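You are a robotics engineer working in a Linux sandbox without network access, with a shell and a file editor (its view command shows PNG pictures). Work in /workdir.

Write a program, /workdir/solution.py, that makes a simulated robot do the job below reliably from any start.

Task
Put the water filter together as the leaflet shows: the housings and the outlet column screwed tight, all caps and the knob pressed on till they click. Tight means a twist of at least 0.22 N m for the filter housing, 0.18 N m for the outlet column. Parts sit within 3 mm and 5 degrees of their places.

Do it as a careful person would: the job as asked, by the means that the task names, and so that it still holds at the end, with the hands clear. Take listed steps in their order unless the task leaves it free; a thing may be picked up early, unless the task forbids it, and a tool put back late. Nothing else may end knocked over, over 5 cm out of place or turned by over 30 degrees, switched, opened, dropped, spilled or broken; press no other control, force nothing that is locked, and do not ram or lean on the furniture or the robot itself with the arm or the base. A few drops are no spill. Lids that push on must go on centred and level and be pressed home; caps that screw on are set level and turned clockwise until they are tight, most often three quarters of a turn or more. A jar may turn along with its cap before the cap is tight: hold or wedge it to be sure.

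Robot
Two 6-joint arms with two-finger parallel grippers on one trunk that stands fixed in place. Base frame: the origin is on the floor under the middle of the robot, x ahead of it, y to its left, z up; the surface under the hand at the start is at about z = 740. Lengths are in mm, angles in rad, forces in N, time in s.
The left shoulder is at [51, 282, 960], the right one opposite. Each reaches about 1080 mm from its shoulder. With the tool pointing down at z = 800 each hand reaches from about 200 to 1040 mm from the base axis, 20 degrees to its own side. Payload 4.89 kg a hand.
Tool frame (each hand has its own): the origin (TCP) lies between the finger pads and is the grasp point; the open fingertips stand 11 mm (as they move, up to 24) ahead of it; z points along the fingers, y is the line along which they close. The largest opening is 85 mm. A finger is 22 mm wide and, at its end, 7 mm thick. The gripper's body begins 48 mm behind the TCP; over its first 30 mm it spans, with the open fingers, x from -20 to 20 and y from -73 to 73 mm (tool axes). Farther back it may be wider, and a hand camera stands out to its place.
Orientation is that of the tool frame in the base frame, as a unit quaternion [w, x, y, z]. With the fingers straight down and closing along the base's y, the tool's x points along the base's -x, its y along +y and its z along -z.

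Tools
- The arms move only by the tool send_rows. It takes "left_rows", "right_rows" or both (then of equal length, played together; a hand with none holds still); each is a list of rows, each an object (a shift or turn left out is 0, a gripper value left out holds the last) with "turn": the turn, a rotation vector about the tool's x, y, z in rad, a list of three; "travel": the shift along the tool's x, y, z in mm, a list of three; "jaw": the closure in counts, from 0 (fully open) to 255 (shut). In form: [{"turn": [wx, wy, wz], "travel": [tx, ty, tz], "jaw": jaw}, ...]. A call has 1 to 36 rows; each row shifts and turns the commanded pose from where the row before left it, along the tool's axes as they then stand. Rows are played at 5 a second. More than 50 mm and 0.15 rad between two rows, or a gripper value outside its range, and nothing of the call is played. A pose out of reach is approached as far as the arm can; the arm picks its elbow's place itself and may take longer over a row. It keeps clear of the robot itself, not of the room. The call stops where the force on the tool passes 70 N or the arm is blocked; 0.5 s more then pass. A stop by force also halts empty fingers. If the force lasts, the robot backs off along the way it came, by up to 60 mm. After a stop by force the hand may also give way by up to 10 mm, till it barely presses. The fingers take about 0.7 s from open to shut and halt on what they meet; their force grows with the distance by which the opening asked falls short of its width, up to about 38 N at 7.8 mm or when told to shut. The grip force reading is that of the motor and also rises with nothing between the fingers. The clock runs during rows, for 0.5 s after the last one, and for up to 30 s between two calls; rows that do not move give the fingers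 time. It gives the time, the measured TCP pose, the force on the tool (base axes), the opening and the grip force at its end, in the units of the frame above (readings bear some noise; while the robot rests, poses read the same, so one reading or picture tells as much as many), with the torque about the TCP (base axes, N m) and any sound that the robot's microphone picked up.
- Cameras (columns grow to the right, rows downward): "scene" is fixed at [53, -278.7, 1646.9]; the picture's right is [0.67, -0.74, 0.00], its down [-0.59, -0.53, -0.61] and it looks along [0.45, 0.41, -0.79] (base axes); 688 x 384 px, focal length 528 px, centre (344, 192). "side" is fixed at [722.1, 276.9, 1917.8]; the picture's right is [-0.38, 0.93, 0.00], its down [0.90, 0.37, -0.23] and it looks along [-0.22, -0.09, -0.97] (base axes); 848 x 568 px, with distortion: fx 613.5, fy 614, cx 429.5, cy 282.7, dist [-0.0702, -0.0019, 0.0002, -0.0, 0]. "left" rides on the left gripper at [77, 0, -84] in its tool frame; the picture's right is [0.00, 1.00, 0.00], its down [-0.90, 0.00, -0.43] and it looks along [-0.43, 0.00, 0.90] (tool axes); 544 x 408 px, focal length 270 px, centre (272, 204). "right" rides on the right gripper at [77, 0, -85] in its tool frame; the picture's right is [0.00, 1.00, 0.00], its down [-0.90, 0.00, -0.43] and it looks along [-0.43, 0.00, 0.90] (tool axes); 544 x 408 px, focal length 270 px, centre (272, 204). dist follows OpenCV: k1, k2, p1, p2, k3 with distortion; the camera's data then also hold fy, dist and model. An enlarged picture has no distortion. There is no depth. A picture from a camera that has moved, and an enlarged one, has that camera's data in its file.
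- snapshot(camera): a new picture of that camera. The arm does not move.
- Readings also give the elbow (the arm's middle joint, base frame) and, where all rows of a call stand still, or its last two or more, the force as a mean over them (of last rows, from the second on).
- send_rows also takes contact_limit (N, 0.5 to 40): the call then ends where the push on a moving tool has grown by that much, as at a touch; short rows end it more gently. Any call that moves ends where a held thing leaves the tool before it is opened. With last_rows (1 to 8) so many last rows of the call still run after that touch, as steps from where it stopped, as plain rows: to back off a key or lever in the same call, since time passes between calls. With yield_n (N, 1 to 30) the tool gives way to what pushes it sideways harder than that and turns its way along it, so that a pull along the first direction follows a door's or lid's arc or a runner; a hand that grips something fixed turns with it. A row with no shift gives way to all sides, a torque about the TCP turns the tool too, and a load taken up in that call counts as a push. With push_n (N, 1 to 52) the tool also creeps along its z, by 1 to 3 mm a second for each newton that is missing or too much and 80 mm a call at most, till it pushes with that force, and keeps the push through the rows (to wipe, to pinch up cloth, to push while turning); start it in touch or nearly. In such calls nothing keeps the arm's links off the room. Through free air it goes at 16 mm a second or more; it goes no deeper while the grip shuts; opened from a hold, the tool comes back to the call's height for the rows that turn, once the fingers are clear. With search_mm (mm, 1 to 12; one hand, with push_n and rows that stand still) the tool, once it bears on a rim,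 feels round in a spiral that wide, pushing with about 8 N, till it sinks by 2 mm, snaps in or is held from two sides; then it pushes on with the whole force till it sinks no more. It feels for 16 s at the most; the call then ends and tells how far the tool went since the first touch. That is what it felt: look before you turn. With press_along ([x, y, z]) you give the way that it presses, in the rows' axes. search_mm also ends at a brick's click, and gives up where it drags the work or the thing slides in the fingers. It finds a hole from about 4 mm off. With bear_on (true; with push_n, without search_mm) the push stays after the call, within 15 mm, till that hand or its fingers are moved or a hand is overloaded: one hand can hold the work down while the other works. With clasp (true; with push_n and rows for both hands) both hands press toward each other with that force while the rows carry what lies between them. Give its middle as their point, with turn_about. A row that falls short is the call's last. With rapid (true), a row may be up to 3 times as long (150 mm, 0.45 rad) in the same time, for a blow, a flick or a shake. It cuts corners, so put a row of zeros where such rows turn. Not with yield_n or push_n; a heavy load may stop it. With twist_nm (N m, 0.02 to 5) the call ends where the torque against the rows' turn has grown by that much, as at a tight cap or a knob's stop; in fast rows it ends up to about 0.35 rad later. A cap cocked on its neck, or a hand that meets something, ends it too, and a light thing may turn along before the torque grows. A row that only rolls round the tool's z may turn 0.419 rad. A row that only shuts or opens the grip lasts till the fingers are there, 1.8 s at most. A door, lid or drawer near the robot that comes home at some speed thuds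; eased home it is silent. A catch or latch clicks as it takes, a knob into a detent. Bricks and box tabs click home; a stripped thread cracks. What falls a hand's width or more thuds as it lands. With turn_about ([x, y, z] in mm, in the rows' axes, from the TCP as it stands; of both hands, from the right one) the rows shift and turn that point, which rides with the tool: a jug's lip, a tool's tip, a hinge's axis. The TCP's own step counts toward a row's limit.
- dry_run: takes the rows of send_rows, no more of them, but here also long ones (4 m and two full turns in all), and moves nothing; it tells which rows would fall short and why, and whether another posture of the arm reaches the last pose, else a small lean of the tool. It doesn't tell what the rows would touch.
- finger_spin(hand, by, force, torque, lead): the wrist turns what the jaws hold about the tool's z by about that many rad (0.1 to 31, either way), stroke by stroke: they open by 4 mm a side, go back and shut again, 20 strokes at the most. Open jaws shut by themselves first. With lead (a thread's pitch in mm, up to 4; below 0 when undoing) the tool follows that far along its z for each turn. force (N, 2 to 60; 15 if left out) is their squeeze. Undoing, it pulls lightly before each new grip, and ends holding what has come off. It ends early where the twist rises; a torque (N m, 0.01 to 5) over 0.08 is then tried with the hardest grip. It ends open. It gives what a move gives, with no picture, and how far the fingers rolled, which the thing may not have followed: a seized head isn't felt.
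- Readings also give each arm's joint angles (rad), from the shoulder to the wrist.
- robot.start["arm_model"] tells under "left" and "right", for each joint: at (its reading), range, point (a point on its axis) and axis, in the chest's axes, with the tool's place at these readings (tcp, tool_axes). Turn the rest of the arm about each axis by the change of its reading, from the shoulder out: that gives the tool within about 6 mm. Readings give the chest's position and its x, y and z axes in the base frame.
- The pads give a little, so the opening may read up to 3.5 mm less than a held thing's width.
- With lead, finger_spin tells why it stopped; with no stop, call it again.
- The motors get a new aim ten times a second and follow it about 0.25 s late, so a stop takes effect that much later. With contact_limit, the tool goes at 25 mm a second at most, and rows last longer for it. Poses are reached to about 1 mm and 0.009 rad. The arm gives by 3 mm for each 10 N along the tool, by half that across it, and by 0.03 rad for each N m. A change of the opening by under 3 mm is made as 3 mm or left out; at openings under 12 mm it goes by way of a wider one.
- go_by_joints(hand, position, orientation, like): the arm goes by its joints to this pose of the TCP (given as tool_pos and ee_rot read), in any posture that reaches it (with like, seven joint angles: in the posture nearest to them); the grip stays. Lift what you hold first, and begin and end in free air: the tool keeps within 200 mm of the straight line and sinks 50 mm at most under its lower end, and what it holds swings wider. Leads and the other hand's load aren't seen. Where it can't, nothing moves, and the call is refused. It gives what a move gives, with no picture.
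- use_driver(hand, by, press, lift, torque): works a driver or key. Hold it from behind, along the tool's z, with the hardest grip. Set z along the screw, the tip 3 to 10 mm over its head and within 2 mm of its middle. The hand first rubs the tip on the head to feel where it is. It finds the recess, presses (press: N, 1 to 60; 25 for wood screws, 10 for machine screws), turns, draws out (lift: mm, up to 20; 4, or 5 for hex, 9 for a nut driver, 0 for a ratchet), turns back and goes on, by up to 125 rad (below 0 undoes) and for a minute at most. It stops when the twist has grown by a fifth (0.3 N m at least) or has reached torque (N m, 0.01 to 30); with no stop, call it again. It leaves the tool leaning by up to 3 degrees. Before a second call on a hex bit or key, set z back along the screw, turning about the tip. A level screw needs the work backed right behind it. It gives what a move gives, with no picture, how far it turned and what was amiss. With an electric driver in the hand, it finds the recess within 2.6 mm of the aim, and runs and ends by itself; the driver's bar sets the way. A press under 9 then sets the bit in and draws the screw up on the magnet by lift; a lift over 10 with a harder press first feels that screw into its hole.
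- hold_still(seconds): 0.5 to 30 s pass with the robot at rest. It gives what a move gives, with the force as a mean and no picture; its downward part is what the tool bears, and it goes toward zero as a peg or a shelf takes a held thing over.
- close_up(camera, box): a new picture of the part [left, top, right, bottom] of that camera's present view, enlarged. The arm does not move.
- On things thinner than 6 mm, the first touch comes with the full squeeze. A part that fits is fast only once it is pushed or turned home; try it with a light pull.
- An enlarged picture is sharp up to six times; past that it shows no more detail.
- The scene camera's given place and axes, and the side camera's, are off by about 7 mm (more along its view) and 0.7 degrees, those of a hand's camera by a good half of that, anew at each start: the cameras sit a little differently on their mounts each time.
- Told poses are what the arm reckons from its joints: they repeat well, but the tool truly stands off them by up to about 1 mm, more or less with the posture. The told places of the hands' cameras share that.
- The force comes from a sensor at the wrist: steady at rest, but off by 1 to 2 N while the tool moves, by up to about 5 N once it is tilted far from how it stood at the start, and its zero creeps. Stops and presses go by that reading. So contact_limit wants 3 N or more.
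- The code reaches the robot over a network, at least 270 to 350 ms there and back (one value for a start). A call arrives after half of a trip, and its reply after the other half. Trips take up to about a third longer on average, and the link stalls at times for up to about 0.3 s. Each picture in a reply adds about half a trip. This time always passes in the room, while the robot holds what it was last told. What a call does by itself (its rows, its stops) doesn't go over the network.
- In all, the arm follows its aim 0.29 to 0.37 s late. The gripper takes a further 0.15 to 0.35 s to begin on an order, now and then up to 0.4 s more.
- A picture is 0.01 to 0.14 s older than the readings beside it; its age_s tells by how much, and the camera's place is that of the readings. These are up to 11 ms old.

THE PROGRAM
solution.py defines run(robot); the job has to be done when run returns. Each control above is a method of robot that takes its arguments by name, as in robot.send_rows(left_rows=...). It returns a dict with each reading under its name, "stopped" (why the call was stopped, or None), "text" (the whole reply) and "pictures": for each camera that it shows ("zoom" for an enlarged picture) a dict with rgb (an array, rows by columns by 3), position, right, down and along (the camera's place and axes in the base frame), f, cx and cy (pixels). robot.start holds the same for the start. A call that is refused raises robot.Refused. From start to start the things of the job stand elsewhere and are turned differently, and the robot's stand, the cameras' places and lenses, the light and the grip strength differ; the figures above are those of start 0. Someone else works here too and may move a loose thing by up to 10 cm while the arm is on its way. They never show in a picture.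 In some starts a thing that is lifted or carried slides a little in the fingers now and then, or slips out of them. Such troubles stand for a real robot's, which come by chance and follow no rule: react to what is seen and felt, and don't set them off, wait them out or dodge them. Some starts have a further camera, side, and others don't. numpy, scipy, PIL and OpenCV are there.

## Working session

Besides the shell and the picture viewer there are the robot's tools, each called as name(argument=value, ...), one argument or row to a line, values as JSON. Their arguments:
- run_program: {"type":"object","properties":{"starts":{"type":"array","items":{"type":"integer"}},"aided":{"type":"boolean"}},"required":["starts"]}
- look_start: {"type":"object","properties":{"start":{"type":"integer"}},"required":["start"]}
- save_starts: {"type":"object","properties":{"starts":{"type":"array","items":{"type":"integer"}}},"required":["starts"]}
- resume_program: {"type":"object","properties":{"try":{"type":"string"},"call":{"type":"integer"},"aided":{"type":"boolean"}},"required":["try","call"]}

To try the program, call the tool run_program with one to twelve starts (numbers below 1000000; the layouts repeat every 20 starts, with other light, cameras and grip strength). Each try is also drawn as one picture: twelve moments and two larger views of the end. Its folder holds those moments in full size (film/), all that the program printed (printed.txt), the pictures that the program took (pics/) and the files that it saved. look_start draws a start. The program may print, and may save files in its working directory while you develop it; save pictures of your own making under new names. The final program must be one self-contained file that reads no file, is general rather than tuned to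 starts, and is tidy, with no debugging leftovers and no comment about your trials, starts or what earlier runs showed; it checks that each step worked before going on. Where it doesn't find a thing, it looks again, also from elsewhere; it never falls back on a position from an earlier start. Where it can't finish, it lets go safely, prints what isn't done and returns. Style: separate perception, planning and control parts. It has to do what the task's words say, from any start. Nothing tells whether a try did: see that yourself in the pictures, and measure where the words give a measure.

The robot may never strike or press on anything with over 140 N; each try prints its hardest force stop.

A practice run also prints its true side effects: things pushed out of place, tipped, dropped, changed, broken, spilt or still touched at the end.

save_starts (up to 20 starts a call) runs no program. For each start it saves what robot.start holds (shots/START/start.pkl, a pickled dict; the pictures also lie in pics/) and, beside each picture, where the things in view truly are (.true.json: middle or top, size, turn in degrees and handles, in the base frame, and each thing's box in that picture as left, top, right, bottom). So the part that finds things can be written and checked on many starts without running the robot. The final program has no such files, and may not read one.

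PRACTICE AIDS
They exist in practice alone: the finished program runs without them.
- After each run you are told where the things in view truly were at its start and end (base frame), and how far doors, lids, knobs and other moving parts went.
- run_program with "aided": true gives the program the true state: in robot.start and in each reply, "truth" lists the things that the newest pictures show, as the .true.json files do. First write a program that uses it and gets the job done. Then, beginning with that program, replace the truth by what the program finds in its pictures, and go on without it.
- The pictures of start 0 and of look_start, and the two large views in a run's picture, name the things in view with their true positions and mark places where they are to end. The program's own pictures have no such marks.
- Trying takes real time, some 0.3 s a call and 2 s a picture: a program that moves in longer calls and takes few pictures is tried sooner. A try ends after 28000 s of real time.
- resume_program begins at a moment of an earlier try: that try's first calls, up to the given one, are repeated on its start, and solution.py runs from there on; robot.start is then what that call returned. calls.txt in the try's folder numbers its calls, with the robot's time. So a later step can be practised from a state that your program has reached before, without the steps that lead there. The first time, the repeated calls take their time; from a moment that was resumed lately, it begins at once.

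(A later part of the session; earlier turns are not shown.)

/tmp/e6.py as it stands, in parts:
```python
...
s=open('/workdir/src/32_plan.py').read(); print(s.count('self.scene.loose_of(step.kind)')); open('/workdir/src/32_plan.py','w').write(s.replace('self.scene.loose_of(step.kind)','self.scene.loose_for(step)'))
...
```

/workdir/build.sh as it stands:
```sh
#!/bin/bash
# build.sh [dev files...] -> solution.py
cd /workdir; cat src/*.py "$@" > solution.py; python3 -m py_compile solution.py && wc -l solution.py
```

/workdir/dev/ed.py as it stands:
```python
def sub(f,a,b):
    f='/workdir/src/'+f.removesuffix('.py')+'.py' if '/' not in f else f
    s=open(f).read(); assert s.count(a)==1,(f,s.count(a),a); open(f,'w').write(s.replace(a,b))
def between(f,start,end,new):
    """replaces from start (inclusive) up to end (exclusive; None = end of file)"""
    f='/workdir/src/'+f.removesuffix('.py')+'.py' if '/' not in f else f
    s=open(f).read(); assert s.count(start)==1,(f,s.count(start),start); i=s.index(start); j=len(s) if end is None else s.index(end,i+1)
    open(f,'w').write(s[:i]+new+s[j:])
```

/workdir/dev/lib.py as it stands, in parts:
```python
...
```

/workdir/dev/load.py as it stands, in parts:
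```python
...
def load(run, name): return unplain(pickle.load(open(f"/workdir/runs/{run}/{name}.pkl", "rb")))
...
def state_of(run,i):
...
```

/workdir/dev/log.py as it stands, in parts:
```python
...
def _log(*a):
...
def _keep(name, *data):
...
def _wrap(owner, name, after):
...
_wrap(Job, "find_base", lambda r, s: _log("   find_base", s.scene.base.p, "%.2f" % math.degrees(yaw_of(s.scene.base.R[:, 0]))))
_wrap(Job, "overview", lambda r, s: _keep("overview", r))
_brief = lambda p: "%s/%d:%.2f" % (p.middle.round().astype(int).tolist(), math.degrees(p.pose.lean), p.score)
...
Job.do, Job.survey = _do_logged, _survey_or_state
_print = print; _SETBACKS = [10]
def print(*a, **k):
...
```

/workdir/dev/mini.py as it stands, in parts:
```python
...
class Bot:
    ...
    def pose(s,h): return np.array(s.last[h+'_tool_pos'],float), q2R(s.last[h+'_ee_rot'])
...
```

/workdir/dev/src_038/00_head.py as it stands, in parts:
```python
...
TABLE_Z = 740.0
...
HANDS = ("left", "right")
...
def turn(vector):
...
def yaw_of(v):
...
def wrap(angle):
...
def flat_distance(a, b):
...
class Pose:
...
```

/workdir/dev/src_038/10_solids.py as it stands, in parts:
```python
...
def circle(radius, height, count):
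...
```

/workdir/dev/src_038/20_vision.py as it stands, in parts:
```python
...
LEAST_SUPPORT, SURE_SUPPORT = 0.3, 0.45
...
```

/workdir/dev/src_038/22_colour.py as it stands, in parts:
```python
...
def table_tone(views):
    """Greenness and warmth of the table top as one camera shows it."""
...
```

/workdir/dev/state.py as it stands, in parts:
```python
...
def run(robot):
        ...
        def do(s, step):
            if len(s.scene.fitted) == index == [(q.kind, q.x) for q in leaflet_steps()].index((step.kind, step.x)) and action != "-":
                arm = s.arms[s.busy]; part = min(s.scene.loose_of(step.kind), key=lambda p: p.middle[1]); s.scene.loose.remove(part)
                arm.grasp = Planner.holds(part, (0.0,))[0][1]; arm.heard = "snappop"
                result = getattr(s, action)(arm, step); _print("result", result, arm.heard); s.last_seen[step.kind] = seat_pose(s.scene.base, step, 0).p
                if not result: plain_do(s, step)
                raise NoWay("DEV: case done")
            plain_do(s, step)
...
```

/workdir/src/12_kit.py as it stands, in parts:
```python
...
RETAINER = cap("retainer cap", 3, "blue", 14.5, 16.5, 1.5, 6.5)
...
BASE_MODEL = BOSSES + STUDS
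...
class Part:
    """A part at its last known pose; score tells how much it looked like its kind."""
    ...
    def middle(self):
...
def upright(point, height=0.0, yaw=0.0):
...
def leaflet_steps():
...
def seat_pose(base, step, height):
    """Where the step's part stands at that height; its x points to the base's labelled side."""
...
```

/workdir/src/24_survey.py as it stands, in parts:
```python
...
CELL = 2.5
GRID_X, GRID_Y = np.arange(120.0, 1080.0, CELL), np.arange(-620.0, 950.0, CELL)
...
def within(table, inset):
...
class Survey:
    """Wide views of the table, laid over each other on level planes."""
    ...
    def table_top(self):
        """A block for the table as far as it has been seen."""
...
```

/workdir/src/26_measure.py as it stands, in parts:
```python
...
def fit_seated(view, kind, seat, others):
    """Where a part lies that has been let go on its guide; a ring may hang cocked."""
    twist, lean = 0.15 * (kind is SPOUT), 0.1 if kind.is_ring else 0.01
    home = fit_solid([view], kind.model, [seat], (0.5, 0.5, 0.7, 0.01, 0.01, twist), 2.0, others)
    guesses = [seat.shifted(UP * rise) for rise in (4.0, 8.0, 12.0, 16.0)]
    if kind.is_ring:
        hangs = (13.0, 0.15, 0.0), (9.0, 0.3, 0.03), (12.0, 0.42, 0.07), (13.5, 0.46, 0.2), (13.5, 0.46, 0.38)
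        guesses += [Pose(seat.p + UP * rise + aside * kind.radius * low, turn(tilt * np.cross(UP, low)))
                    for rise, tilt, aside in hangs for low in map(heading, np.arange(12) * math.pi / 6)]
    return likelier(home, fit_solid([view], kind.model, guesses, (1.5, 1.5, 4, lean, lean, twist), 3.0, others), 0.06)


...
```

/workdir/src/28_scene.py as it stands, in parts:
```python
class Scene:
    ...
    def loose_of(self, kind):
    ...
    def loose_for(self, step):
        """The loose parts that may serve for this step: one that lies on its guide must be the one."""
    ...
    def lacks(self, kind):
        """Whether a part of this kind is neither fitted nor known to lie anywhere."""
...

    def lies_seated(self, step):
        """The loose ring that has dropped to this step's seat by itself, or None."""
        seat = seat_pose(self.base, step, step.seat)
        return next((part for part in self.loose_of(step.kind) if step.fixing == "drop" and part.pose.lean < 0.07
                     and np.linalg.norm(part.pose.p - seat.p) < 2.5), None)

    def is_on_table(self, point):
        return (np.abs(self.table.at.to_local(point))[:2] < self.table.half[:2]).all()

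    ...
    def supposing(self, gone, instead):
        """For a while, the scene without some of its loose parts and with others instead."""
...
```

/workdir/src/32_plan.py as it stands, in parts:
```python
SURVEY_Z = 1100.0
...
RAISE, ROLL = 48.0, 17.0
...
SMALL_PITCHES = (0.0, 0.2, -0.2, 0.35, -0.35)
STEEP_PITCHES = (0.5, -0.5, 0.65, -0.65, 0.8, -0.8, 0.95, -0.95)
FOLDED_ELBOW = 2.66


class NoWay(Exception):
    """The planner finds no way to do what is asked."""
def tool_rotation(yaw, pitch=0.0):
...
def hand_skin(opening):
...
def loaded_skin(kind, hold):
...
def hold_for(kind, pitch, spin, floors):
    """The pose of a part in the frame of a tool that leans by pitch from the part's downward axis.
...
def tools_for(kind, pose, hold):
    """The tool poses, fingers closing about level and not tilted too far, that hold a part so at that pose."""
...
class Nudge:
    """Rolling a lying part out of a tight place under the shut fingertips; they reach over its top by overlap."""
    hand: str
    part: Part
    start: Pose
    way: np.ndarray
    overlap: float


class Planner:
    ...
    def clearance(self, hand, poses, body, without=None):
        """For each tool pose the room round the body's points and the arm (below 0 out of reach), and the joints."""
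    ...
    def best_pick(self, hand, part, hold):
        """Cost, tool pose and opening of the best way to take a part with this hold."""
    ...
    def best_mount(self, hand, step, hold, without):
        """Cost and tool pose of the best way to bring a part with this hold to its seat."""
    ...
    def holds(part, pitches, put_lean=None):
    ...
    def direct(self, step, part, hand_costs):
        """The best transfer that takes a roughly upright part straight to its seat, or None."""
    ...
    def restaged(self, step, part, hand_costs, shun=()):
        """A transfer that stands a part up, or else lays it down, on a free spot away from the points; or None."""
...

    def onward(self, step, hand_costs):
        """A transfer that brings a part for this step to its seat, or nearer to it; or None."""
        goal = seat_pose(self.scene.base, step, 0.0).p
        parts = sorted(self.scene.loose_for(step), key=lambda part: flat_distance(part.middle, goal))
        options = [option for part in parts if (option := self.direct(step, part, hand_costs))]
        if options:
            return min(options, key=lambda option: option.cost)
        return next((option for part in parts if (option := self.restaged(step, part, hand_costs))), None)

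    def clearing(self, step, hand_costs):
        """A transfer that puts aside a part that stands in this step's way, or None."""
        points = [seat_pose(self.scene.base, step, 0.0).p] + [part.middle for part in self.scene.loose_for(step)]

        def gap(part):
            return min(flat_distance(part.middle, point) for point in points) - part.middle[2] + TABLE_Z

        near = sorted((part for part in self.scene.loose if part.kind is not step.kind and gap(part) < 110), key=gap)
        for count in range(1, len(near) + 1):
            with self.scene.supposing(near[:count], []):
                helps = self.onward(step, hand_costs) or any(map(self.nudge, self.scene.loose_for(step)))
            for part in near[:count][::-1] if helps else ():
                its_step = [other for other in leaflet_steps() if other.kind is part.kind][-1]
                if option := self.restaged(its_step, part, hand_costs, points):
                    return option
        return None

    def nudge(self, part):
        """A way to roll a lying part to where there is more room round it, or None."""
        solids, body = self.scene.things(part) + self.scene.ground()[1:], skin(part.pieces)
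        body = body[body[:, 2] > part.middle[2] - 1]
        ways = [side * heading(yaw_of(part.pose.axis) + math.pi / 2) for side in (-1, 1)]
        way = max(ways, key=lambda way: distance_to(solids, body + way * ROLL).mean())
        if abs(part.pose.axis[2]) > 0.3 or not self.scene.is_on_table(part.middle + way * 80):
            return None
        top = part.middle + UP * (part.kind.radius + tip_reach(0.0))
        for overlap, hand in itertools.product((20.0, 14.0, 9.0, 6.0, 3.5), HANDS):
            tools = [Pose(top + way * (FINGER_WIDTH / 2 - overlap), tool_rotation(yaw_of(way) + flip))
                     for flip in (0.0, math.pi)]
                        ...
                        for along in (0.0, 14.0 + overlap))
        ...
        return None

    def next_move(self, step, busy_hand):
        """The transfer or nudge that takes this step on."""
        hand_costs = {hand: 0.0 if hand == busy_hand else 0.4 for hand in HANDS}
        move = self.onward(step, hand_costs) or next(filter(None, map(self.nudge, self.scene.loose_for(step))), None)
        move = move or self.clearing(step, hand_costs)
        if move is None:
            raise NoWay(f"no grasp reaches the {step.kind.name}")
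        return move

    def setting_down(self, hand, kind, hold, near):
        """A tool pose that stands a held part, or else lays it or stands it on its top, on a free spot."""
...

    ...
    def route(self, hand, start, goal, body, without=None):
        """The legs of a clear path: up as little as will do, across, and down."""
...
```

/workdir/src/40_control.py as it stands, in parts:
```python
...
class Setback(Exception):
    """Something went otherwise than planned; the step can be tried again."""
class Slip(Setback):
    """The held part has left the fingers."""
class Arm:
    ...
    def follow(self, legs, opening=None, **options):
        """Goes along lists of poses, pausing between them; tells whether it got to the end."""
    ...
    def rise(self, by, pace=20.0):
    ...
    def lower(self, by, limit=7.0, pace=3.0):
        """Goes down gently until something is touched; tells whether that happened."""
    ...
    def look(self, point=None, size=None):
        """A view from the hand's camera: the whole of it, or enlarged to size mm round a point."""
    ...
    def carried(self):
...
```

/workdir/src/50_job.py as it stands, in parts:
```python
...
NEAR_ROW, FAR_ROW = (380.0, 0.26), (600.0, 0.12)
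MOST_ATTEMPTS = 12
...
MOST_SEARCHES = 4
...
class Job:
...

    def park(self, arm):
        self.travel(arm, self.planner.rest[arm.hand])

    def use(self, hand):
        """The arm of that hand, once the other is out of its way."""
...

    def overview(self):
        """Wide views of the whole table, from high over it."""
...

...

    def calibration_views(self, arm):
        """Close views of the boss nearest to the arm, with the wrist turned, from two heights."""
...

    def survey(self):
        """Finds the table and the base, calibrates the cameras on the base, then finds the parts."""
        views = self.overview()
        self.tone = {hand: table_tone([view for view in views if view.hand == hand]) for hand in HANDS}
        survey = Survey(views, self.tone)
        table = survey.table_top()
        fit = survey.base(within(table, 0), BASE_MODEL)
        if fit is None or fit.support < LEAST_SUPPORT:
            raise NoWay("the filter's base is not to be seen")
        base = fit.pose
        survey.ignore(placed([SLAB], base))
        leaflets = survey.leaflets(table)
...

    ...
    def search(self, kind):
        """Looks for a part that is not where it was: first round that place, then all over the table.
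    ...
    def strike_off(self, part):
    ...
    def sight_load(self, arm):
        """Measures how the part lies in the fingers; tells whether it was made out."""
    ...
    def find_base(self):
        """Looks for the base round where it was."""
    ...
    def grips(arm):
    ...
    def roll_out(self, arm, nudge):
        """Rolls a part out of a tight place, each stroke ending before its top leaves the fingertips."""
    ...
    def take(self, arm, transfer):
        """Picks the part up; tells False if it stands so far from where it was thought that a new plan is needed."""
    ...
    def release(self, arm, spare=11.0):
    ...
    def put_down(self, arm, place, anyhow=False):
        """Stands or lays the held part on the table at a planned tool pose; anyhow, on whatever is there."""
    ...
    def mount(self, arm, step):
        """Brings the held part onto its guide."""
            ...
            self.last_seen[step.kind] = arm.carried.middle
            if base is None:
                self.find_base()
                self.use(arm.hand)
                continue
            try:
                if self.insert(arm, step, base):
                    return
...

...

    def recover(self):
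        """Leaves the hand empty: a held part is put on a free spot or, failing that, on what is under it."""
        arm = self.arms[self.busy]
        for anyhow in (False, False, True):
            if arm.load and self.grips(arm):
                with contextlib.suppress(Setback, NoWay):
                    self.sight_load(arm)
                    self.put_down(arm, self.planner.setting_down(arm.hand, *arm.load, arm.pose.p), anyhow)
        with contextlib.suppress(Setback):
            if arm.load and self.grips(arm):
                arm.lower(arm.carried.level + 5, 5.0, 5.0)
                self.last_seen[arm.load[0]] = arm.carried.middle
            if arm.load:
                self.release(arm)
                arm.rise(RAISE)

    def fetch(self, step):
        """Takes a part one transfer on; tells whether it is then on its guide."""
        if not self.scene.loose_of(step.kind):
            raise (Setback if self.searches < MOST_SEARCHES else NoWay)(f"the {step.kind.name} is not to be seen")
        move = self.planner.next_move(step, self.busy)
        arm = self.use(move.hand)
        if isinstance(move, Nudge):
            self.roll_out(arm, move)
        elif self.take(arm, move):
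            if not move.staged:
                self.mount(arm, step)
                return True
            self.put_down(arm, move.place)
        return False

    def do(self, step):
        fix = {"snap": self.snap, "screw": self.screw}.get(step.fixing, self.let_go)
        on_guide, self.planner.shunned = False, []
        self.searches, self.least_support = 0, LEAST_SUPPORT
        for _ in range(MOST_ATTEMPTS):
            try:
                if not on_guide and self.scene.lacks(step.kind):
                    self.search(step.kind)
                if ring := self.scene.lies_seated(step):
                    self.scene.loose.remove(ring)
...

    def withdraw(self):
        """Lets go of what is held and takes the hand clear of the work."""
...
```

```bash
cd /workdir && tail -22 runs/039_start61/all.txt | cut -c1-230; cat > /tmp/t4.py <<'EOF'
exec(open('/workdir/dev/load.py').read())
sc,P,d=state_of('039_start61',12)
step=leaflet_steps()[12]
ang=lambda T:'%4.0f/%3.0f'%(math.degrees(wrap(yaw_of(T.R[:,1])-math.pi/2)),math.degrees(math.asin(T.R[2,0])))
part=sc.loose_of(RETAINER)[0]; part.pose=upright((509,-203))
for p in sc.loose: print(p.kind.name,p.pose.p,math.degrees(yaw_of(p.pose.R[:,0])),p.score)
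for hand in HANDS:
  for pitch,hold in P.holds(part,SMALL_PITCHES+STEEP_PITCHES):
    c,pick,op=P.best_pick(hand,part,hold); m,place=P.best_mount(hand,step,hold,part)
    t=tools_for(RETAINER,part.pose,hold)
    room=P.clearance(hand,t,hand_skin(38),part)[0] if t else None
    print(hand,pitch,'pick %.1f'%c,'mount %.1f'%m,room.round())
H=sc.relief.heights
im=cv2.applyColorMap(np.uint8(H*1.5),cv2.COLORMAP_JET)
for p in sc.loose: cv2.circle(im,(int((p.pose.p[1]-GRID_Y[0])/CELL),int((p.pose.p[0]-GRID_X[0])/CELL)),int(p.kind.radius/CELL),(255,255,255),1)
cv2.imwrite('pics/m.png',cv2.resize(im[::-1,::-1],None,fx=2,fy=2,interpolation=cv2.INTER_NEAREST))
EOF
python3 /tmp/t4.py
```

```text
c313 t567.3 real 926 send_rows left 1 {} aim [582.9 212.9 885.1] at [583.0, 213.0, 885.4] F [-0.2, -0.5, 0.0] T [0.07, -0.04, 0.01] open 40.3 0.1 {}
c314 t568.9 real 929 send_rows left 3 {} aim [582.9 212.9 933.1] at [582.0, 213.5, 918.2] F [-0.4, 0.1, -0.7] T [-0.01, -0.07, -0.01] open 40.3 0.0 {}
c315 t570.6 real 930 send_rows left 1 {} aim [582.08 212.26 932.  ] at [582.1, 212.6, 931.6] F [-0.5, 0.1, -0.6] T [-0.03, -0.07, 0.0] open 0.0 29.4 {}
c316 t574.0 real 937 send_rows left 12 {'contact_limit': 5.0} aim [582.08 212.26 896.  ] at [582.5, 212.0, 902.0] F [-0.1, -0.2, 1.1] T [0.02, 0.02, -0.01] open 0.0 31.6 {'stopped': 'touch'}
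c317 t575.3 real 941 send_rows left 2 {} aim [582.5 212.  932. ] at [582.4, 212.1, 931.6] F [0.0, 0.0, -0.4] T [-0.02, -0.01, 0.01] open 0.0 30.3 {}
c318 t583.5 real 956 send_rows left 19 {} aim [ 424.02 -202.92  815.  ] at [425.9, -203.8, 816.2] F [0.3, 0.1, -0.7] T [-0.01, 0.02, 0.0] open 48.9 0.0 {}
c320 t586.0 real 959 send_rows left 1 {} aim [ 423.82 -202.51  815.45] at [425.7, -202.8, 816.0] F [0.4, 0.0, -0.6] T [0.0, 0.03, 0.0] open 48.9 0.0 {}
c321 t588.9 real 963 send_rows left 10 {'contact_limit': 10.0} aim [ 423.82 -202.51  767.45] at [425.2, -203.5, 769.2] F [0.3, 0.1, -0.4] T [-0.03, 0.01, 0.01] open 48.9 0.2 {}
c322 t590.0 real 965 send_rows left 1 {} aim [ 422.43 -201.52  765.69] at [424.0, -202.7, 767.1] F [0.3, -0.1, -0.2] T [0.03, 0.01, -0.01] open 48.9 0.0 {}
c323 t591.9 real 967 send_rows left 1 {} aim [ 422.43 -201.52  765.69] at [424.0, -202.7, 767.1] F [0.3, 0.0, -0.2] T [0.01, 0.03, 0.0] open 0.0 31.9 {}
c324 t593.6 real 968 send_rows left 1 {} aim [ 422.43 -201.52  765.69] at [424.0, -202.7, 767.1] F [0.2, -0.1, -0.2] T [0.01, 0.01, 0.01] open 48.9 0.0 {}
c325 t595.1 real 970 send_rows left 3 {} aim [ 422.43 -201.52  813.69] at [423.6, -202.6, 815.2] F [0.1, 0.0, -1.0] T [-0.03, -0.02, -0.01] open 48.9 0.0 {}
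c326 t598.7 real 973 send_rows left 13 {} aim [ 494.96 -116.77 1030.  ] at [496.7, -117.0, 1030.8] F [0.1, 0.1, -0.6] T [-0.02, 0.01, -0.01] open 84.8 0.1 {}
c328 t603.1 real 979 send_rows left 15 {} aim [ 330.    519.86 1100.  ] at [329.0, 517.0, 1099.8] F [0.0, -0.3, -0.4] T [0.04, 0.0, 0.0] open 84.8 0.2 {}
c329 t605.6 real 983 send_rows right 7 {} aim [ 334.96 -206.77 1030.  ] at [335.4, -206.5, 1031.0] F [0.2, 0.4, -1.0] T [-0.05, 0.01, 0.0] open 85.3 0.2 {}
c331 t608.9 real 987 send_rows right 5 {} aim [ 494.96 -296.77 1030.  ] at [494.7, -296.1, 1031.0] F [-0.2, 0.2, -0.8] T [0.0, -0.01, -0.02] open 85.3 0.1 {}
c333 t618.3 real 1004 send_rows right 4 {} aim [ 460.06 -203.66  915.98] at [459.9, -203.8, 916.8] F [0.2, -0.6, -0.5] T [0.1, 0.05, -0.02] open 85.3 0.0 {}
c335 t623.9 real 1011 send_rows right 21 {} aim [ 535.06 -246.97  915.98] at [535.4, -247.3, 916.8] F [0.2, -0.8, -0.6] T [0.13, 0.05, 0.0] open 85.3 0.1 {}
c337 t632.7 real 1020 send_rows right 36 {} aim [ 553.36 -178.66  915.98] at [553.8, -179.0, 941.1] F [0.0, 0.0, -0.7] T [0.03, -0.04, 0.01] open 85.3 0.0 {}
c338 t634.4 real 1022 send_rows right 4 {} aim [ 553.36 -178.66  915.98] at [553.7, -178.6, 917.0] F [0.2, 0.2, -1.3] T [-0.01, 0.03, 0.01] open 85.3 0.1 {}
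c340 t657.5 real 1059 send_rows right 19 {} aim [ 330. -480. 1100.] at [329.8, -480.1, 1100.5] F [0.0, 0.3, -0.4] T [-0.01, 0.04, 0.01] open 85.3 0.0 {}
c341 t688.6 real 1198 send_rows left 1 {} aim [ 330.    519.86 1100.  ] at [330.5, 520.7, 1100.9] F [-0.3, -0.4, -0.4] T [0.05, -0.06, 0.01] open 84.8 0.1 {}
housing [365.83 415.66 769.27] -166.36010275748313 0.7371097454605393
housing [550.97 423.56 769.37] -77.59630530139259 0.6858282581851141
housing [609.34 553.4  769.21] -28.781349385762926 0.6695962072297642
outlet washer [384.69  22.13 756.45] -2.959803254306643e-11 0.7922857305505532
outlet column [ 528.74 -153.27  740.4 ] -2.906399962412931e-11 0.6642545858064707
retainer cap [ 509. -203.  740.] 0.0 0.7031224092010682
knob [ 393.44 -154.32  740.77] -1.1449162531462063e-10 0.30440452690641573
spout [565.79 -94.23 740.09] -175.73090900910447 0.43069094014661774
left 0.0 pick inf mount 0.9 [-11.  -3.  -3.  -3.  -4.  -6.  -3.  -3.  -3. -50. -10. -11. -11.  -3.  -3.  -8.  -8.  -7.  -8.  -3.  -3. -11. -10. -11.]
left 0.2 pick inf mount 1.1 [-11.  -8.  -8. -13. -16. -16. -14.  -9.  -8. -50. -11. -13.  -2.  -1.  -1.  -3.  -2.  -2.  -4. -10. -15. -16. -13. -11.]
left -0.2 pick inf mount 1.1 [ -2.  -2.  -1.  -1.  -2.  -2.  -4. -10. -15. -50. -13. -11. -11.  -8.  -8. -13. -16. -16. -14.  -9.  -8. -12. -11. -13.]
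left 0.35 pick inf mount 1.3 [-11. -10. -11. -21. -27. -27. -22. -12.  -9. -50. -12. -11.  -1.  -1.  -6. -10. -10. -10.  -9. -22. -34. -37. -29. -16.]
left -0.35 pick inf mount 1.3 [ -1.  -1.  -6. -10. -10. -10.  -9. -22. -34. -50. -29. -16. -11. -10. -11. -21. -27. -27. -22. -12.  -9. -11. -12. -11.]
left 0.5 pick inf mount 1.4 [-11. -11.  -8. -15. -23. -24. -16.  -8. -10. -50. -12.  -5.  -1. -16. -19. -13. -18. -20. -18. -29. -48. -50. -42. -22.]
left -0.5 pick inf mount 1.4 [ -1. -16. -19. -13. -18. -20. -18. -29. -48. -50. -42. -22. -11. -11.  -7. -15. -23. -24. -16.  -8. -10. -11. -12.  -5.]
left 0.65 pick inf mount 1.4 [-10. -11. -10.  -8. -11. -12.  -9.  -9.  -9. -50. -13.  -1.  -8. -33. -46. -31. -16. -22. -50. -50. -50. -50. -50. -50.]
left -0.65 pick inf mount 1.4 [ -8. -33. -46. -31. -16. -22. -50. -50. -50. -50. -50. -50. -10. -11. -10.  -7. -11. -12.  -9.  -9.  -9. -12. -13.  -1.]
left 0.8 pick inf mount 1.4 [-50. -11. -10. -11. -11. -12. -12.  -9. -10. -50.  -6.  -1.  -8. -39. -50. -35. -24. -50. -50. -50. -50. -50. -50. -50.]
left -0.8 pick inf mount 1.4 [ -8. -39. -50. -35. -24. -50. -50. -50. -50. -50. -50. -50. -50. -11. -10. -11. -11. -12. -12.  -9. -10.  -9.  -6.  -3.]
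left 0.95 pick 2.6 mount 1.4 [-50. -11.  -9. -10. -12. -29. -12.  -8. -10. -50.   1.  -1.  -1. -30. -48. -49. -42. -50. -50. -50. -50. -50. -50. -50.]
left -0.95 pick inf mount 1.4 [ -1. -30. -48. -49. -42. -50. -50. -50. -50. -50. -50. -50. -50. -11.  -9. -10. -12. -29. -12.  -8. -10.  -9.  -6.  -6.]
right 0.0 pick inf mount 0.9 [-11.  -3.  -3.  -3.  -4.  -6.  -3.  -3.  -3. -11. -10. -11. -11. -50.  -3.  -8.  -8.  -7.  -8.  -3.  -3. -11. -10. -11.]
right 0.2 pick inf mount 1.1 [-11.  -8.  -8. -13. -16. -16. -14.  -9.  -8. -12. -11. -13.  -2. -50.  -1.  -3.  -2.  -2.  -4. -10. -15. -16. -13. -11.]
right -0.2 pick inf mount 1.1 [ -2.  -2.  -1.  -1.  -2.  -2.  -4. -10. -15. -16. -13. -11. -50. -50.  -8. -13. -16. -16. -14.  -9.  -8. -12. -11. -13.]
right 0.35 pick inf mount 1.3 [-11. -10. -11. -21. -27. -27. -22. -12.  -9. -11. -12. -11.  -1. -50.  -6. -10. -10. -10.  -9. -22. -34. -37. -29. -16.]
right -0.35 pick inf mount 1.3 [ -1.  -1.  -6. -10. -10. -10.  -9. -22. -34. -37. -29. -16. -50. -50. -11. -21. -27. -27. -22. -12.  -9. -11. -12. -11.]
right 0.5 pick inf mount 1.4 [-11. -11.  -8. -15. -23. -24. -16.  -8. -10. -11. -12.  -5.  -1. -50. -19. -13. -18. -20. -18. -29. -48. -50. -42. -22.]
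right -0.5 pick inf mount 1.4 [ -1. -16. -19. -13. -18. -20. -18. -29. -48. -50. -42. -22. -50. -50.  -7. -15. -23. -24. -16.  -8. -10. -11. -12.  -5.]
right 0.65 pick inf mount 1.5 [-10. -11. -10.  -8. -11. -12.  -9.  -9.  -9. -13. -13.  -1.  -8. -50. -46. -31. -16. -22. -19. -25. -40. -50. -34. -18.]
right -0.65 pick inf mount 1.4 [ -8. -33. -46. -31. -16. -22. -19. -25. -40. -50. -34. -18. -50. -50. -10.  -7. -11. -12.  -9.  -9.  -9. -13. -13.  -1.]
right 0.8 pick inf mount 1.5 [ -9. -11. -10. -11. -11. -12. -12.  -9. -10. -33.  -6.  -1.  -8. -50. -50. -35. -24.  -9. -11. -42. -43. -30. -23. -10.]
right -0.8 pick inf mount 1.4 [ -8. -39. -50. -35. -24.  -9. -11. -42. -43. -30. -23. -10. -50. -50. -10. -11. -11. -12. -12.  -9. -10. -33.  -6.  -3.]
right 0.95 pick inf mount 1.4 [ -9. -11.  -9. -10. -10. -11. -12.  -8. -10. -26.   1.  -2.  -3. -50. -48. -49. -42. -25. -48. -46. -50. -26.  -9.  -1.]
right -0.95 pick inf mount 1.4 [ -3. -30. -48. -49. -42. -25. -48. -46. -50. -26.  -9.  -1. -50. -50. -50. -10. -10. -11. -12.  -8. -10. -26.  -6.  -6.]
```

View /workdir/pics/m.png

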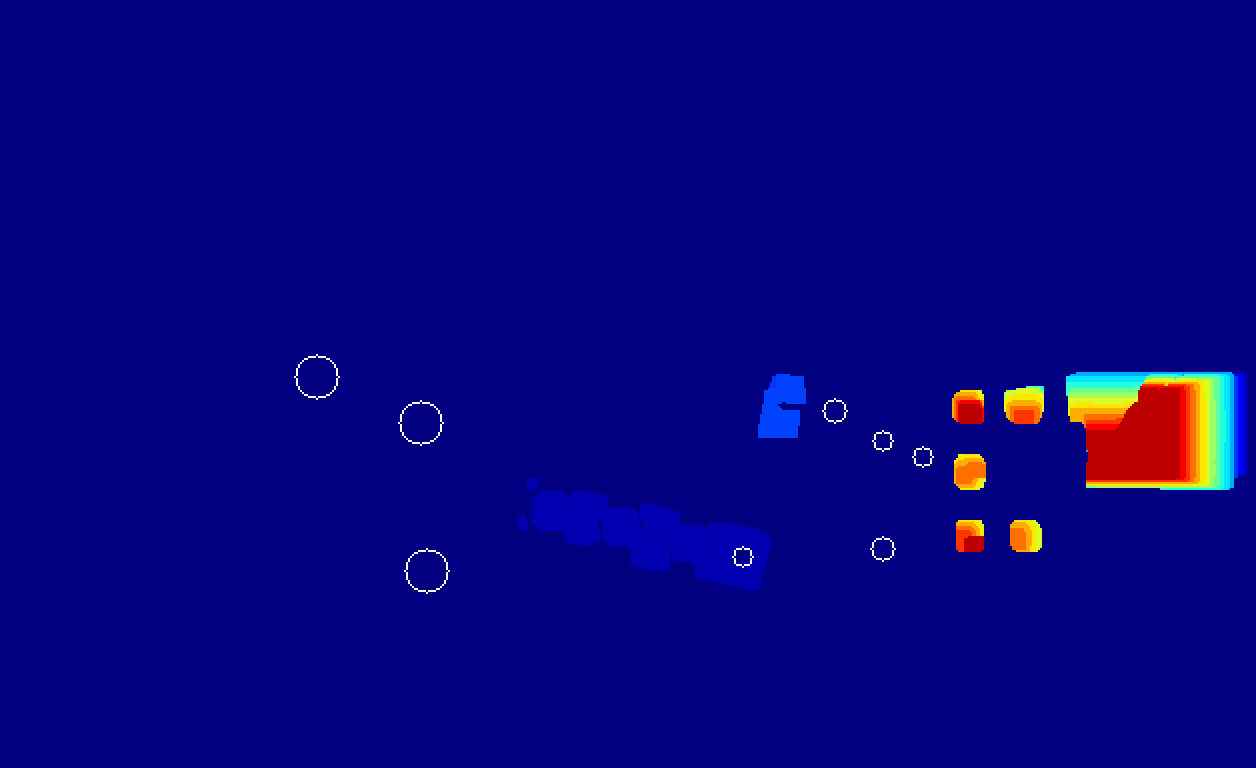

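View /workdir/runs/039_start61/film.png

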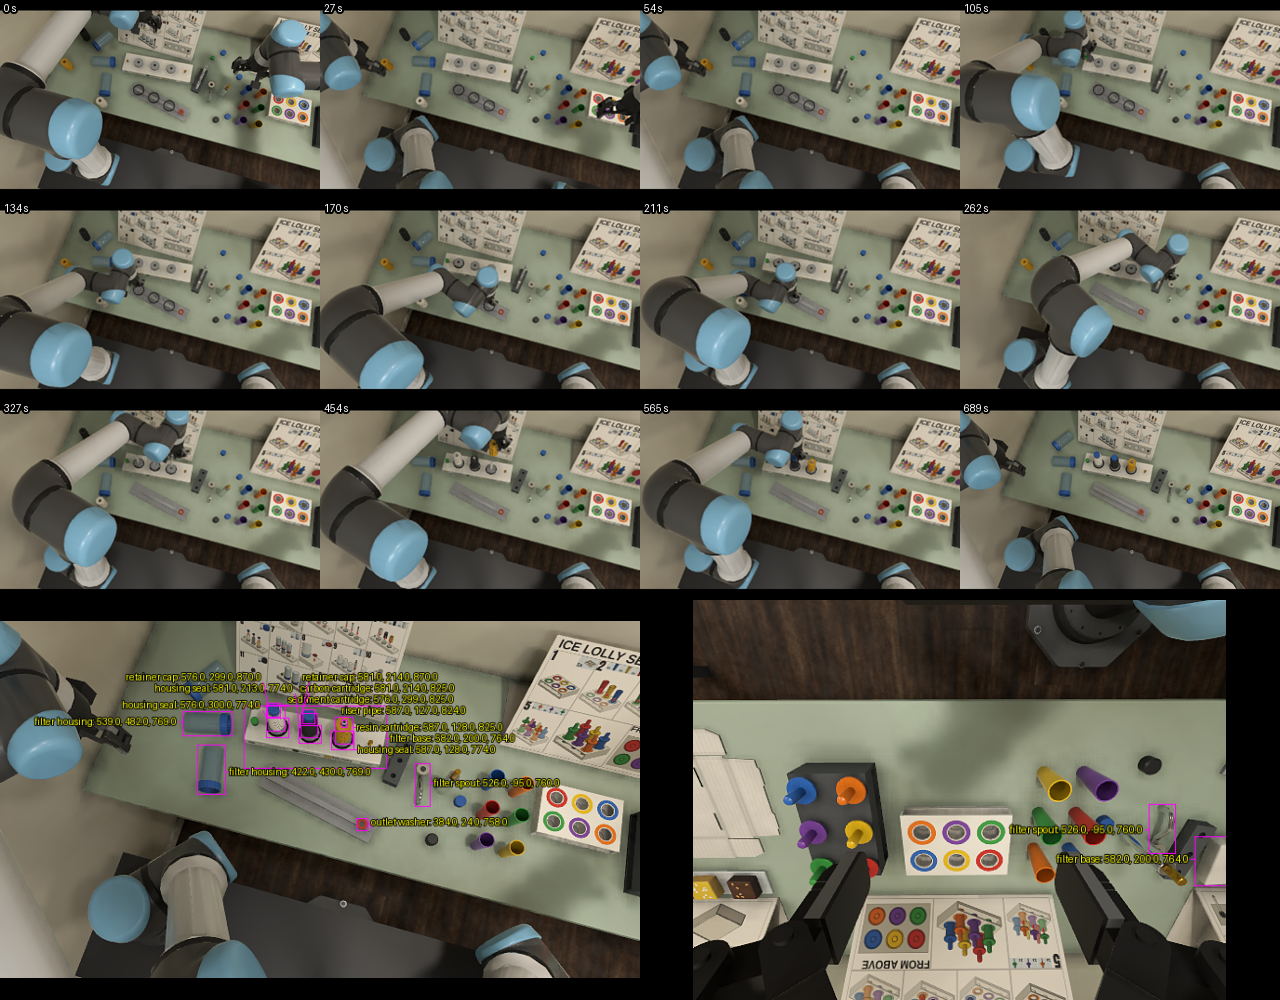

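```bash
cd /workdir && grep -h " cost " runs/02[89]_*/log.txt runs/03[89]_*/log.txt | awk '{for(i=1;i<=NF;i++) if($i=="cost") c=$(i+1); if (c>4.0) print}' | cut -c1-150 | grep -v "492. -194" | sort -t't' -k1 | awk '{$1="";$2="";print}' | sort | head -50; grep -h " cost " runs/02[89]_*/log.txt runs/03[89]_*/log.txt | wc -l; grep -n "without" src/50_job.py; grep -n "self.travel(" src/50_job.py | wc -l
```

```text
  seal 72.0 left [310. 395. 780.] -30/11 20.4 -> [469. 190. 797.] -15/11 cost 4.3 real 324
  seal 72.0 left [311. 395. 780.] -30/11 20.4 -> [470. 191. 797.] -15/11 cost 4.3 real 346
970
29:    def travel(self, arm, goal, opening=None, without=None):
32:            legs = self.planner.route(arm.hand, arm.aim, goal, body, without)
9
```

```bash
cd /workdir && cat > /tmp/e.py <<'EOF'
exec(open('/workdir/dev/ed.py').read())
# planner: clear the way also for awkward moves
sub('32_plan','''FOLDED_ELBOW = 2.66
''','''FOLDED_ELBOW = 2.66
AWKWARD_COST = 5.0
''')
sub('32_plan','''    way: np.ndarray
    overlap: float
''','''    way: np.ndarray
    overlap: float
    cost: float = AWKWARD_COST
''')
between('32_plan','''    def onward(self, step, hand_costs):''','''    def nudge(self, part):''','''    def onward(self, step, hand_costs):
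        """A transfer or nudge that brings a part for this step to its seat, or nearer to it; or None."""
        goal = seat_pose(self.scene.base, step, 0.0).p
        parts = sorted(self.scene.loose_for(step), key=lambda part: flat_distance(part.middle, goal))
        options = [option for part in parts if (option := self.direct(step, part, hand_costs))]
        if options:
            return min(options, key=lambda option: option.cost)
        roundabout = itertools.chain((self.restaged(step, part, hand_costs) for part in parts), map(self.nudge, parts))
        return next(filter(None, roundabout), None)

    def clearing(self, step, hand_costs, most_cost):
        """A transfer that puts aside a part that is in the way of a move of at most that cost, or None."""
        points = [seat_pose(self.scene.base, step, 0.0).p] + [part.middle for part in self.scene.loose_for(step)]

        def gap(part):
            return min(flat_distance(part.middle, point) for point in points) - part.middle[2] + TABLE_Z

        near = sorted((part for part in self.scene.loose if part.kind is not step.kind and gap(part) < 110), key=gap)
        for count in range(1, len(near) + 1):
            with self.scene.supposing(near[:count], []):
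                move = self.onward(step, hand_costs)
            for part in near[:count][::-1] if move and move.cost <= most_cost else ():
                its_step = [other for other in leaflet_steps() if other.kind is part.kind][-1]
                option = self.restaged(its_step, part, hand_costs, points)
                if option and option.cost <= most_cost:
                    return option
        return None

''')
between('32_plan','''    def next_move(self, step, busy_hand):''','''    def setting_down(''','''    def next_move(self, step, busy_hand):
        """The transfer or nudge that takes this step on, or None. Room is made rather than an awkward move."""
        hand_costs = {hand: 0.0 if hand == busy_hand else 0.4 for hand in HANDS}
        move = self.onward(step, hand_costs)
        if move and move.cost <= AWKWARD_COST:
            return move
        return self.clearing(step, hand_costs, move.cost - 2.0 if move else np.inf) or move

''')
# control
between('50_job','''    def travel(self, arm, goal''','''    def park(self, arm):''','''    def way_to(self, arm, goal, opening):
        body = loaded_skin(*arm.load) if arm.load else hand_skin(round(max(arm.opening, opening or 0.0)))
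        with contextlib.suppress(NoWay):
            return self.planner.route(arm.hand, arm.aim, goal, body)

    def travel(self, arm, goal, opening=None):
        """Goes by a clear path, setting the opening on the way; where there is none, by way of the arm's rest."""
        legs, rest = self.way_to(arm, goal, opening), self.planner.rest[arm.hand]
        if legs is None and goal is not rest:
            self.travel(arm, rest, opening)
            legs = self.way_to(arm, goal, opening)
        if legs is None or not arm.follow(legs, opening):
            self.planner.shunned.append((arm.hand, goal))
            raise Setback(f"the {arm.hand} arm did not get there: {arm.stopped or 'the way is barred'}")

''')
EOF
python3 /tmp/e.py; grep -n "next_move\|\.nudge" src/*.py dev/log.py dev/drop.py | cut -c1-140; cat dev/drop.py
```

```text
src/32_plan.py:342:        roundabout = itertools.chain((self.restaged(step, part, hand_costs) for part in parts), map(self.nudge, parts))
src/32_plan.py:381:    def next_move(self, step, busy_hand):
src/50_job.py:547:        move = self.planner.next_move(step, self.busy)
dev/log.py:68:_wrap(Planner, "next_move", lambda T, s, step, *a: _log("NUDGE", T.part.kind.name, T.hand, T.start.p.round(), _ang(T.start), T


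# ---------------- drop test (development only; run aided): the real job, but the fingers let parts fall ----------------
_SETBACKS[0] = 10 ** 6
_SEEN, _RNG, _DROP, _CHANCE = set(), [None], [None], [0.0]
_getattr = _Robot.__getattr__
def _getattr2(s, name):
    f = _getattr(s, name)
    def call(**kw):
        rep = f(**kw)
        if name in ("snapshot", "close_up") and rep.get("truth"):
            T = rep["truth"]; T = T["things"] if isinstance(T, dict) else T
            held = any(a.load for a in _JOB[0].arms.values())
            for t in T:
                key = (t["name"], tuple(t.get("centre") or ()), t.get("tilt"))
                if key not in _SEEN and not held:
                    _SEEN.add(key)
                    if _JOB[0].scene is not None and _JOB[0].scene.loose: _log("   TRUE", *key, "yaw", t.get("yaw"))
        return rep
    return call
_Robot.__getattr__ = _getattr2
_take = Job.take
def _take2(s, arm, T):
    if _RNG[0].random() < _CHANCE[0]: _DROP[0] = int(_RNG[0].choice([1, 2, 2, 3, 3, 3, 4, 5, 6, 7, 8, 10]))
    _CHANCE[0] = 0.12 if T.part.kind is HOUSING and _DROP[0] is None else 0.0
    return _take(s, arm, T)
Job.take = _take2
_follow = Arm.follow
def _follow2(s, legs, opening=None, **o):
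    if _DROP[0] and s.load and not o:
        poses = [p for leg in legs for p in leg]; n = _DROP[0]
        if n > len(poses) and len(poses) <= 3 and n > 3 and np.allclose(poses[-1].p[:2], s.aim.p[:2]): _DROP[0] -= 3; return _follow(s, legs, opening, **o)
        _DROP[0] = None; rows = []
        for pose in poses[:n + 2]:
            change, s.aim = s.aim.inverse() @ pose, pose
            rows.append({"travel": change.p.tolist(), "turn": turn_of(change.R).tolist()})
        (kind, hold), s.load = s.load, None
        rows[min(n, len(rows)) - 1]["jaw"] = s.jaw(grip_width(kind, hold) + 6); s.play(rows); s.aim = s.pose; s.stopped = "left the tool"
        _log("   DROPPED", kind.name, "at", s.pose.p, "row", n)
        raise Slip("the %s was dropped on purpose" % kind.name)
    return _follow(s, legs, opening, **o)
Arm.follow = _follow2
_CHANCES = {"inlet cap": .8, "seal": .55, "riser pipe": .55, "retainer cap": .45, "housing": .25, "outlet washer": .8, "outlet column": .6, "spout": .8, "knob": .7}
def _run(robot):
    job, dead, result = Job(robot), set(), []
    _RNG[0] = np.random.default_rng(int(abs(sum(robot.start["left_tool_pos"]) * 1000)) + int(np.asarray(robot.start["pictures"]["left"]["rgb"], float).sum()))
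    job.survey()
    for step in leaflet_steps():
        if step.x not in dead:
            _CHANCE[0] = _CHANCES.get(step.kind.name, .3) * (time.time() - _T0 < 4200); _DROP[0] = None
            try: job.do(step); continue
            except NoWay as e:
                _log("==== FAILED", e); result.append(str(e)); dead.add(step.x)
                with contextlib.suppress(NoWay): job.recover()
                stuck = [p for p in job.scene.loose_of(step.kind)]
        if job.scene.lacks(step.kind): job.scene.fitted.append(Part(step.kind, Pose(np.array([0, 0, -900.0]))))
    _print("FAILED:", result); job.withdraw()
_print2 = print
def print(*a, **k):
    if "file" in k: return _print2(*a, **k)
    _log("PRINT", *a)
```

```bash
cd /workdir && cat > /tmp/e.py <<'EOF'
exec(open('/workdir/dev/ed.py').read())
between('28_scene','''    def lies_seated(self, step):''','''    def is_on_table(''','''    def dropped_on(self, step):
        """The loose ring that has fallen over this step's guide, or None."""
        seat = seat_pose(self.base, step, step.seat)
        return next((part for part in self.loose_of(step.kind) if part.kind.is_ring
                     and flat_distance(part.middle, seat.p) < 0.8 * part.kind.model[0].bore), None)

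''')
sub('26_measure','''        hangs = (13.0, 0.15, 0.0), (9.0, 0.3, 0.03), (12.0, 0.42, 0.07), (13.5, 0.46, 0.2), (13.5, 0.46, 0.38)
''','''        hangs = [(13.0, 0.15, 0.0), (9.0, 0.3, 0.03), (12.0, 0.42, 0.07)]
        hangs += [(13.5, 0.46, 0.2), (13.5, 0.46, 0.38), (12.0, 0.46, 0.56)]
''')
sub('50_job','''            if base is None:
                self.find_base()
                self.use(arm.hand)
                continue
''','''            if base is None:
                self.find_base()
                if not self.use(arm.hand).load:
                    raise Slip(f"the {step.kind.name} has slipped out")
                continue
''')
between('50_job','''    def recover(self):''','''    def withdraw(self):''','''    def recover(self):
        """Leaves the hand empty: a held part is put on a free spot or, failing that, on what is under it."""
        arm = next((arm for arm in self.arms.values() if arm.load), self.arms[self.busy])
        for anyhow in (False, False, True):
            if arm.load and self.grips(arm):
                with contextlib.suppress(Setback, NoWay):
                    self.sight_load(self.use(arm.hand))
                    self.put_down(arm, self.planner.setting_down(arm.hand, *arm.load, arm.pose.p), anyhow)
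        with contextlib.suppress(Setback):
            if arm.load and self.grips(arm):
                arm.lower(arm.carried.level + 5, 5.0, 5.0)
                self.last_seen[arm.load[0]] = arm.carried.middle
            if arm.load:
                self.release(arm)
                arm.rise(RAISE)

    def take_over(self, step):
        """Counts a ring that has fallen over its guide as put there; tells whether there is one."""
        ring = self.scene.dropped_on(step)
        if ring:
            hold = hold_for(ring.kind, 0.0, 0.0, ())
            hand = min(HANDS, key=lambda hand: self.planner.best_mount(hand, step, hold, ring)[0])
            self.use(hand).grasp = hold
            self.scene.loose.remove(ring)
        return bool(ring)

    def fetch(self, step):
        """Takes a part one move on; tells whether it is then on its guide.

        A part that no grasp reaches may have been seen wrongly, so it is struck off and looked for anew.
        """
        parts = self.scene.loose_for(step)
        move = self.planner.next_move(step, self.busy) if parts else None
        if move is None:
            for part in parts:
                self.strike_off(part)
            trouble = Setback if self.searches < MOST_SEARCHES else NoWay
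            raise trouble(f"the {step.kind.name} is {'out of reach' if parts else 'not to be seen'}")
        arm = self.use(move.hand)
        if isinstance(move, Nudge):
            self.roll_out(arm, move)
        elif self.take(arm, move):
            if not move.staged:
                self.mount(arm, step)
                return True
            self.put_down(arm, move.place)
        return False

    def do(self, step):
        fix = {"snap": self.snap, "screw": self.screw}.get(step.fixing, self.let_go)
        on_guide, self.planner.shunned = False, []
        self.searches, self.least_support = 0, LEAST_SUPPORT
        for _ in range(MOST_ATTEMPTS):
            try:
                if not on_guide and self.scene.lacks(step.kind):
                    self.search(step.kind)
                    on_guide = self.take_over(step)
                on_guide = on_guide or self.fetch(step)
                on_guide = on_guide and fix(self.arms[self.busy], step)
                if on_guide:
                    break
            except Setback as setback:
                print(f"Trying again: {setback}.")
                if not on_guide:
                    self.recover()
        else:
            raise NoWay(f"the {step.kind.name} could not be fitted")
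        self.scene.fitted.append(Part(step.kind, seat_pose(Pose(np.zeros(3)), step, step.seat)))

''')
# second look for the base
between('50_job','''    def overview(self):''','''    def calibration_views(''','''    def overview(self, shift):
        """Wide views of the whole table, from high over it and that much farther ahead."""
        def view_from(arm, row, y, roll=0.0):
            x, pitch = row
            arm.move(Pose(np.array([x + shift, y, SURVEY_Z]), turn((roll, 0, 0)) @ tool_rotation(0, pitch)), 45.0)
            return arm.look()

        left, right = self.arms.values()
        stops = (NEAR_ROW, -80), (FAR_ROW, -80), (FAR_ROW, -330), (NEAR_ROW, -330)
        views = [view_from(right, row, y) for row, y in stops]
        inner = [view_from(left, row, 200) for row in (FAR_ROW, NEAR_ROW)]
        table = Survey(inner, {"left": table_tone(inner)}).table_top()
        y = min(480.0, table.at.p[1] + table.half[1] - 200)
        return views + inner + [view_from(left, row, y, 0.2) for row in (NEAR_ROW, FAR_ROW)]

    def first_look(self):
        """Wide views, and the base's pose in them; if it is not made out, more are taken from other places."""
        views = []
        for shift in (0.0, -60.0):
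            views += self.overview(shift)
            self.tone = {hand: table_tone([view for view in views if view.hand == hand]) for hand in HANDS}
            survey = Survey(views, self.tone)
            fit = survey.base(within(survey.table_top(), 0), BASE_MODEL)
            if fit is not None and fit.support >= (LEAST_SUPPORT / 2 if shift else LEAST_SUPPORT):
                return survey, fit.pose
        raise NoWay("the filter's base is not to be seen")

''')
sub('50_job','''        views = self.overview()
        self.tone = {hand: table_tone([view for view in views if view.hand == hand]) for hand in HANDS}
        survey = Survey(views, self.tone)
        table = survey.table_top()
        fit = survey.base(within(table, 0), BASE_MODEL)
        if fit is None or fit.support < LEAST_SUPPORT:
            raise NoWay("the filter's base is not to be seen")
        base = fit.pose
        survey.ignore''','''        survey, base = self.first_look()
        views, table = survey.views, survey.table_top()
        survey.ignore''')
sub('/workdir/dev/log.py','''lambda T, s, step, *a: _log("NUDGE"''','''lambda T, s, step, *a: _log("NO MOVE") if T is None else _log("NUDGE"''')
sub('/workdir/dev/log.py','''lambda r, s: _keep("overview", r))''','''lambda r, s, shift: _keep("overview" + "2" * bool(shift), r))
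_wrap(Job, "take_over", lambda r, s, step: r and _log("   take_over"))
_wrap(Survey, "base", lambda r, s, *a: _log("   base", r and (r.pose.p, r.support)))''')
sub('/workdir/dev/log.py','_SETBACKS = [10]','_SETBACKS = [18]')
EOF
python3 /tmp/e.py; cat > /tmp/t5.py <<'EOF'
exec(open('/workdir/dev/load.py').read())
sc,P,d=state_of('039_start61',12)
step=leaflet_steps()[12]
ang=lambda T:'%4.0f/%3.0f'%(math.degrees(wrap(yaw_of(T.R[:,1])-math.pi/2)),math.degrees(math.asin(T.R[2,0])))
part=sc.loose_of(RETAINER)[0]; part.pose=upright((509,-203))
for k in range(3):
    t=time.time(); T=P.next_move(step,'right'); print(T.part.kind.name,T.hand,T.staged,T.pick.p,ang(T.pick),T.place.p,ang(T.place),T.cost,time.time()-t)
    if not T.staged: break
    T.part.pose=T.place@T.hold
EOF
python3 /tmp/t5.py; cat dev/resume.py; grep -n "t237\|^ *1[23][0-9]" runs/039_start73/calls.txt | head -30
```

```text
outlet column right True [ 528.74 -153.27  856.96]   15/  0 [ 680.   -130.    856.56]   15/  0 0.2011398538396155 13.451218128204346
retainer cap right False [ 509.57 -200.87  766.93] -105/-11 [585.73 125.34 888.33]   30/-11 3.2893370811870017 1.4201335906982422
"""dev/resume.py RUN STEP -> builds solution.py that goes on from that step; prints the call number"""
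import sys, pickle, base64, zlib, subprocess
raw = open(f"/workdir/runs/{sys.argv[1]}/state{int(sys.argv[2]):02d}.pkl", "rb").read()
open("/workdir/dev/state.py", "w").write("_STATE = %r\n" % base64.b64encode(zlib.compress(raw)).decode())
subprocess.run(["/workdir/build.sh", "dev/log.py", "dev/state.py"] + sys.argv[3:])
print("call", dict(pickle.loads(raw)[0][1])["call"])
120:120 226.5 s send_rows
121:121 227.7 s send_rows
122:122 228.8 s send_rows
123:123 230.0 s send_rows
124:124 232.0 s send_rows
125:125 233.6 s send_rows
126:126 235.1 s send_rows
127:127 236.9 s send_rows
128:128 237.2 s close_up
129:129 244.1 s send_rows
130:130 244.5 s close_up
131:131 246.1 s send_rows
132:132 249.2 s send_rows
133:133 250.8 s send_rows
134:134 252.0 s send_rows
135:135 253.6 s send_rows
136:136 255.2 s send_rows
137:137 258.2 s send_rows
138:138 258.6 s close_up
139:139 259.6 s close_up
```

```bash
cd /workdir && python3 - <<'EOF'
exec(open('/workdir/dev/ed.py').read())
sub('/workdir/dev/cases.py','''and action != "-":
''','''and action[0] == "+":
                if action == "+false": s.scene.loose_of(step.kind)[0].pose = upright((400, 0), 0.0)
                plain_do(s, step); raise NoWay("DEV: case done")
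            if len(s.scene.fitted) == index == [(q.kind, q.x) for q in leaflet_steps()].index((step.kind, step.x)) and action != "-":
''')
EOF
grep "^142 " runs/039_start73/calls.txt; grep "^325 " runs/039_start61/calls.txt; python3 dev/cases.py 039_start73:3:263:+false 039_start61:12:595:+ && ./build.sh dev/log.py dev/state.py
```

```text
142 263.5 s snapshot
325 595.1 s send_rows
2797 solution.py
```

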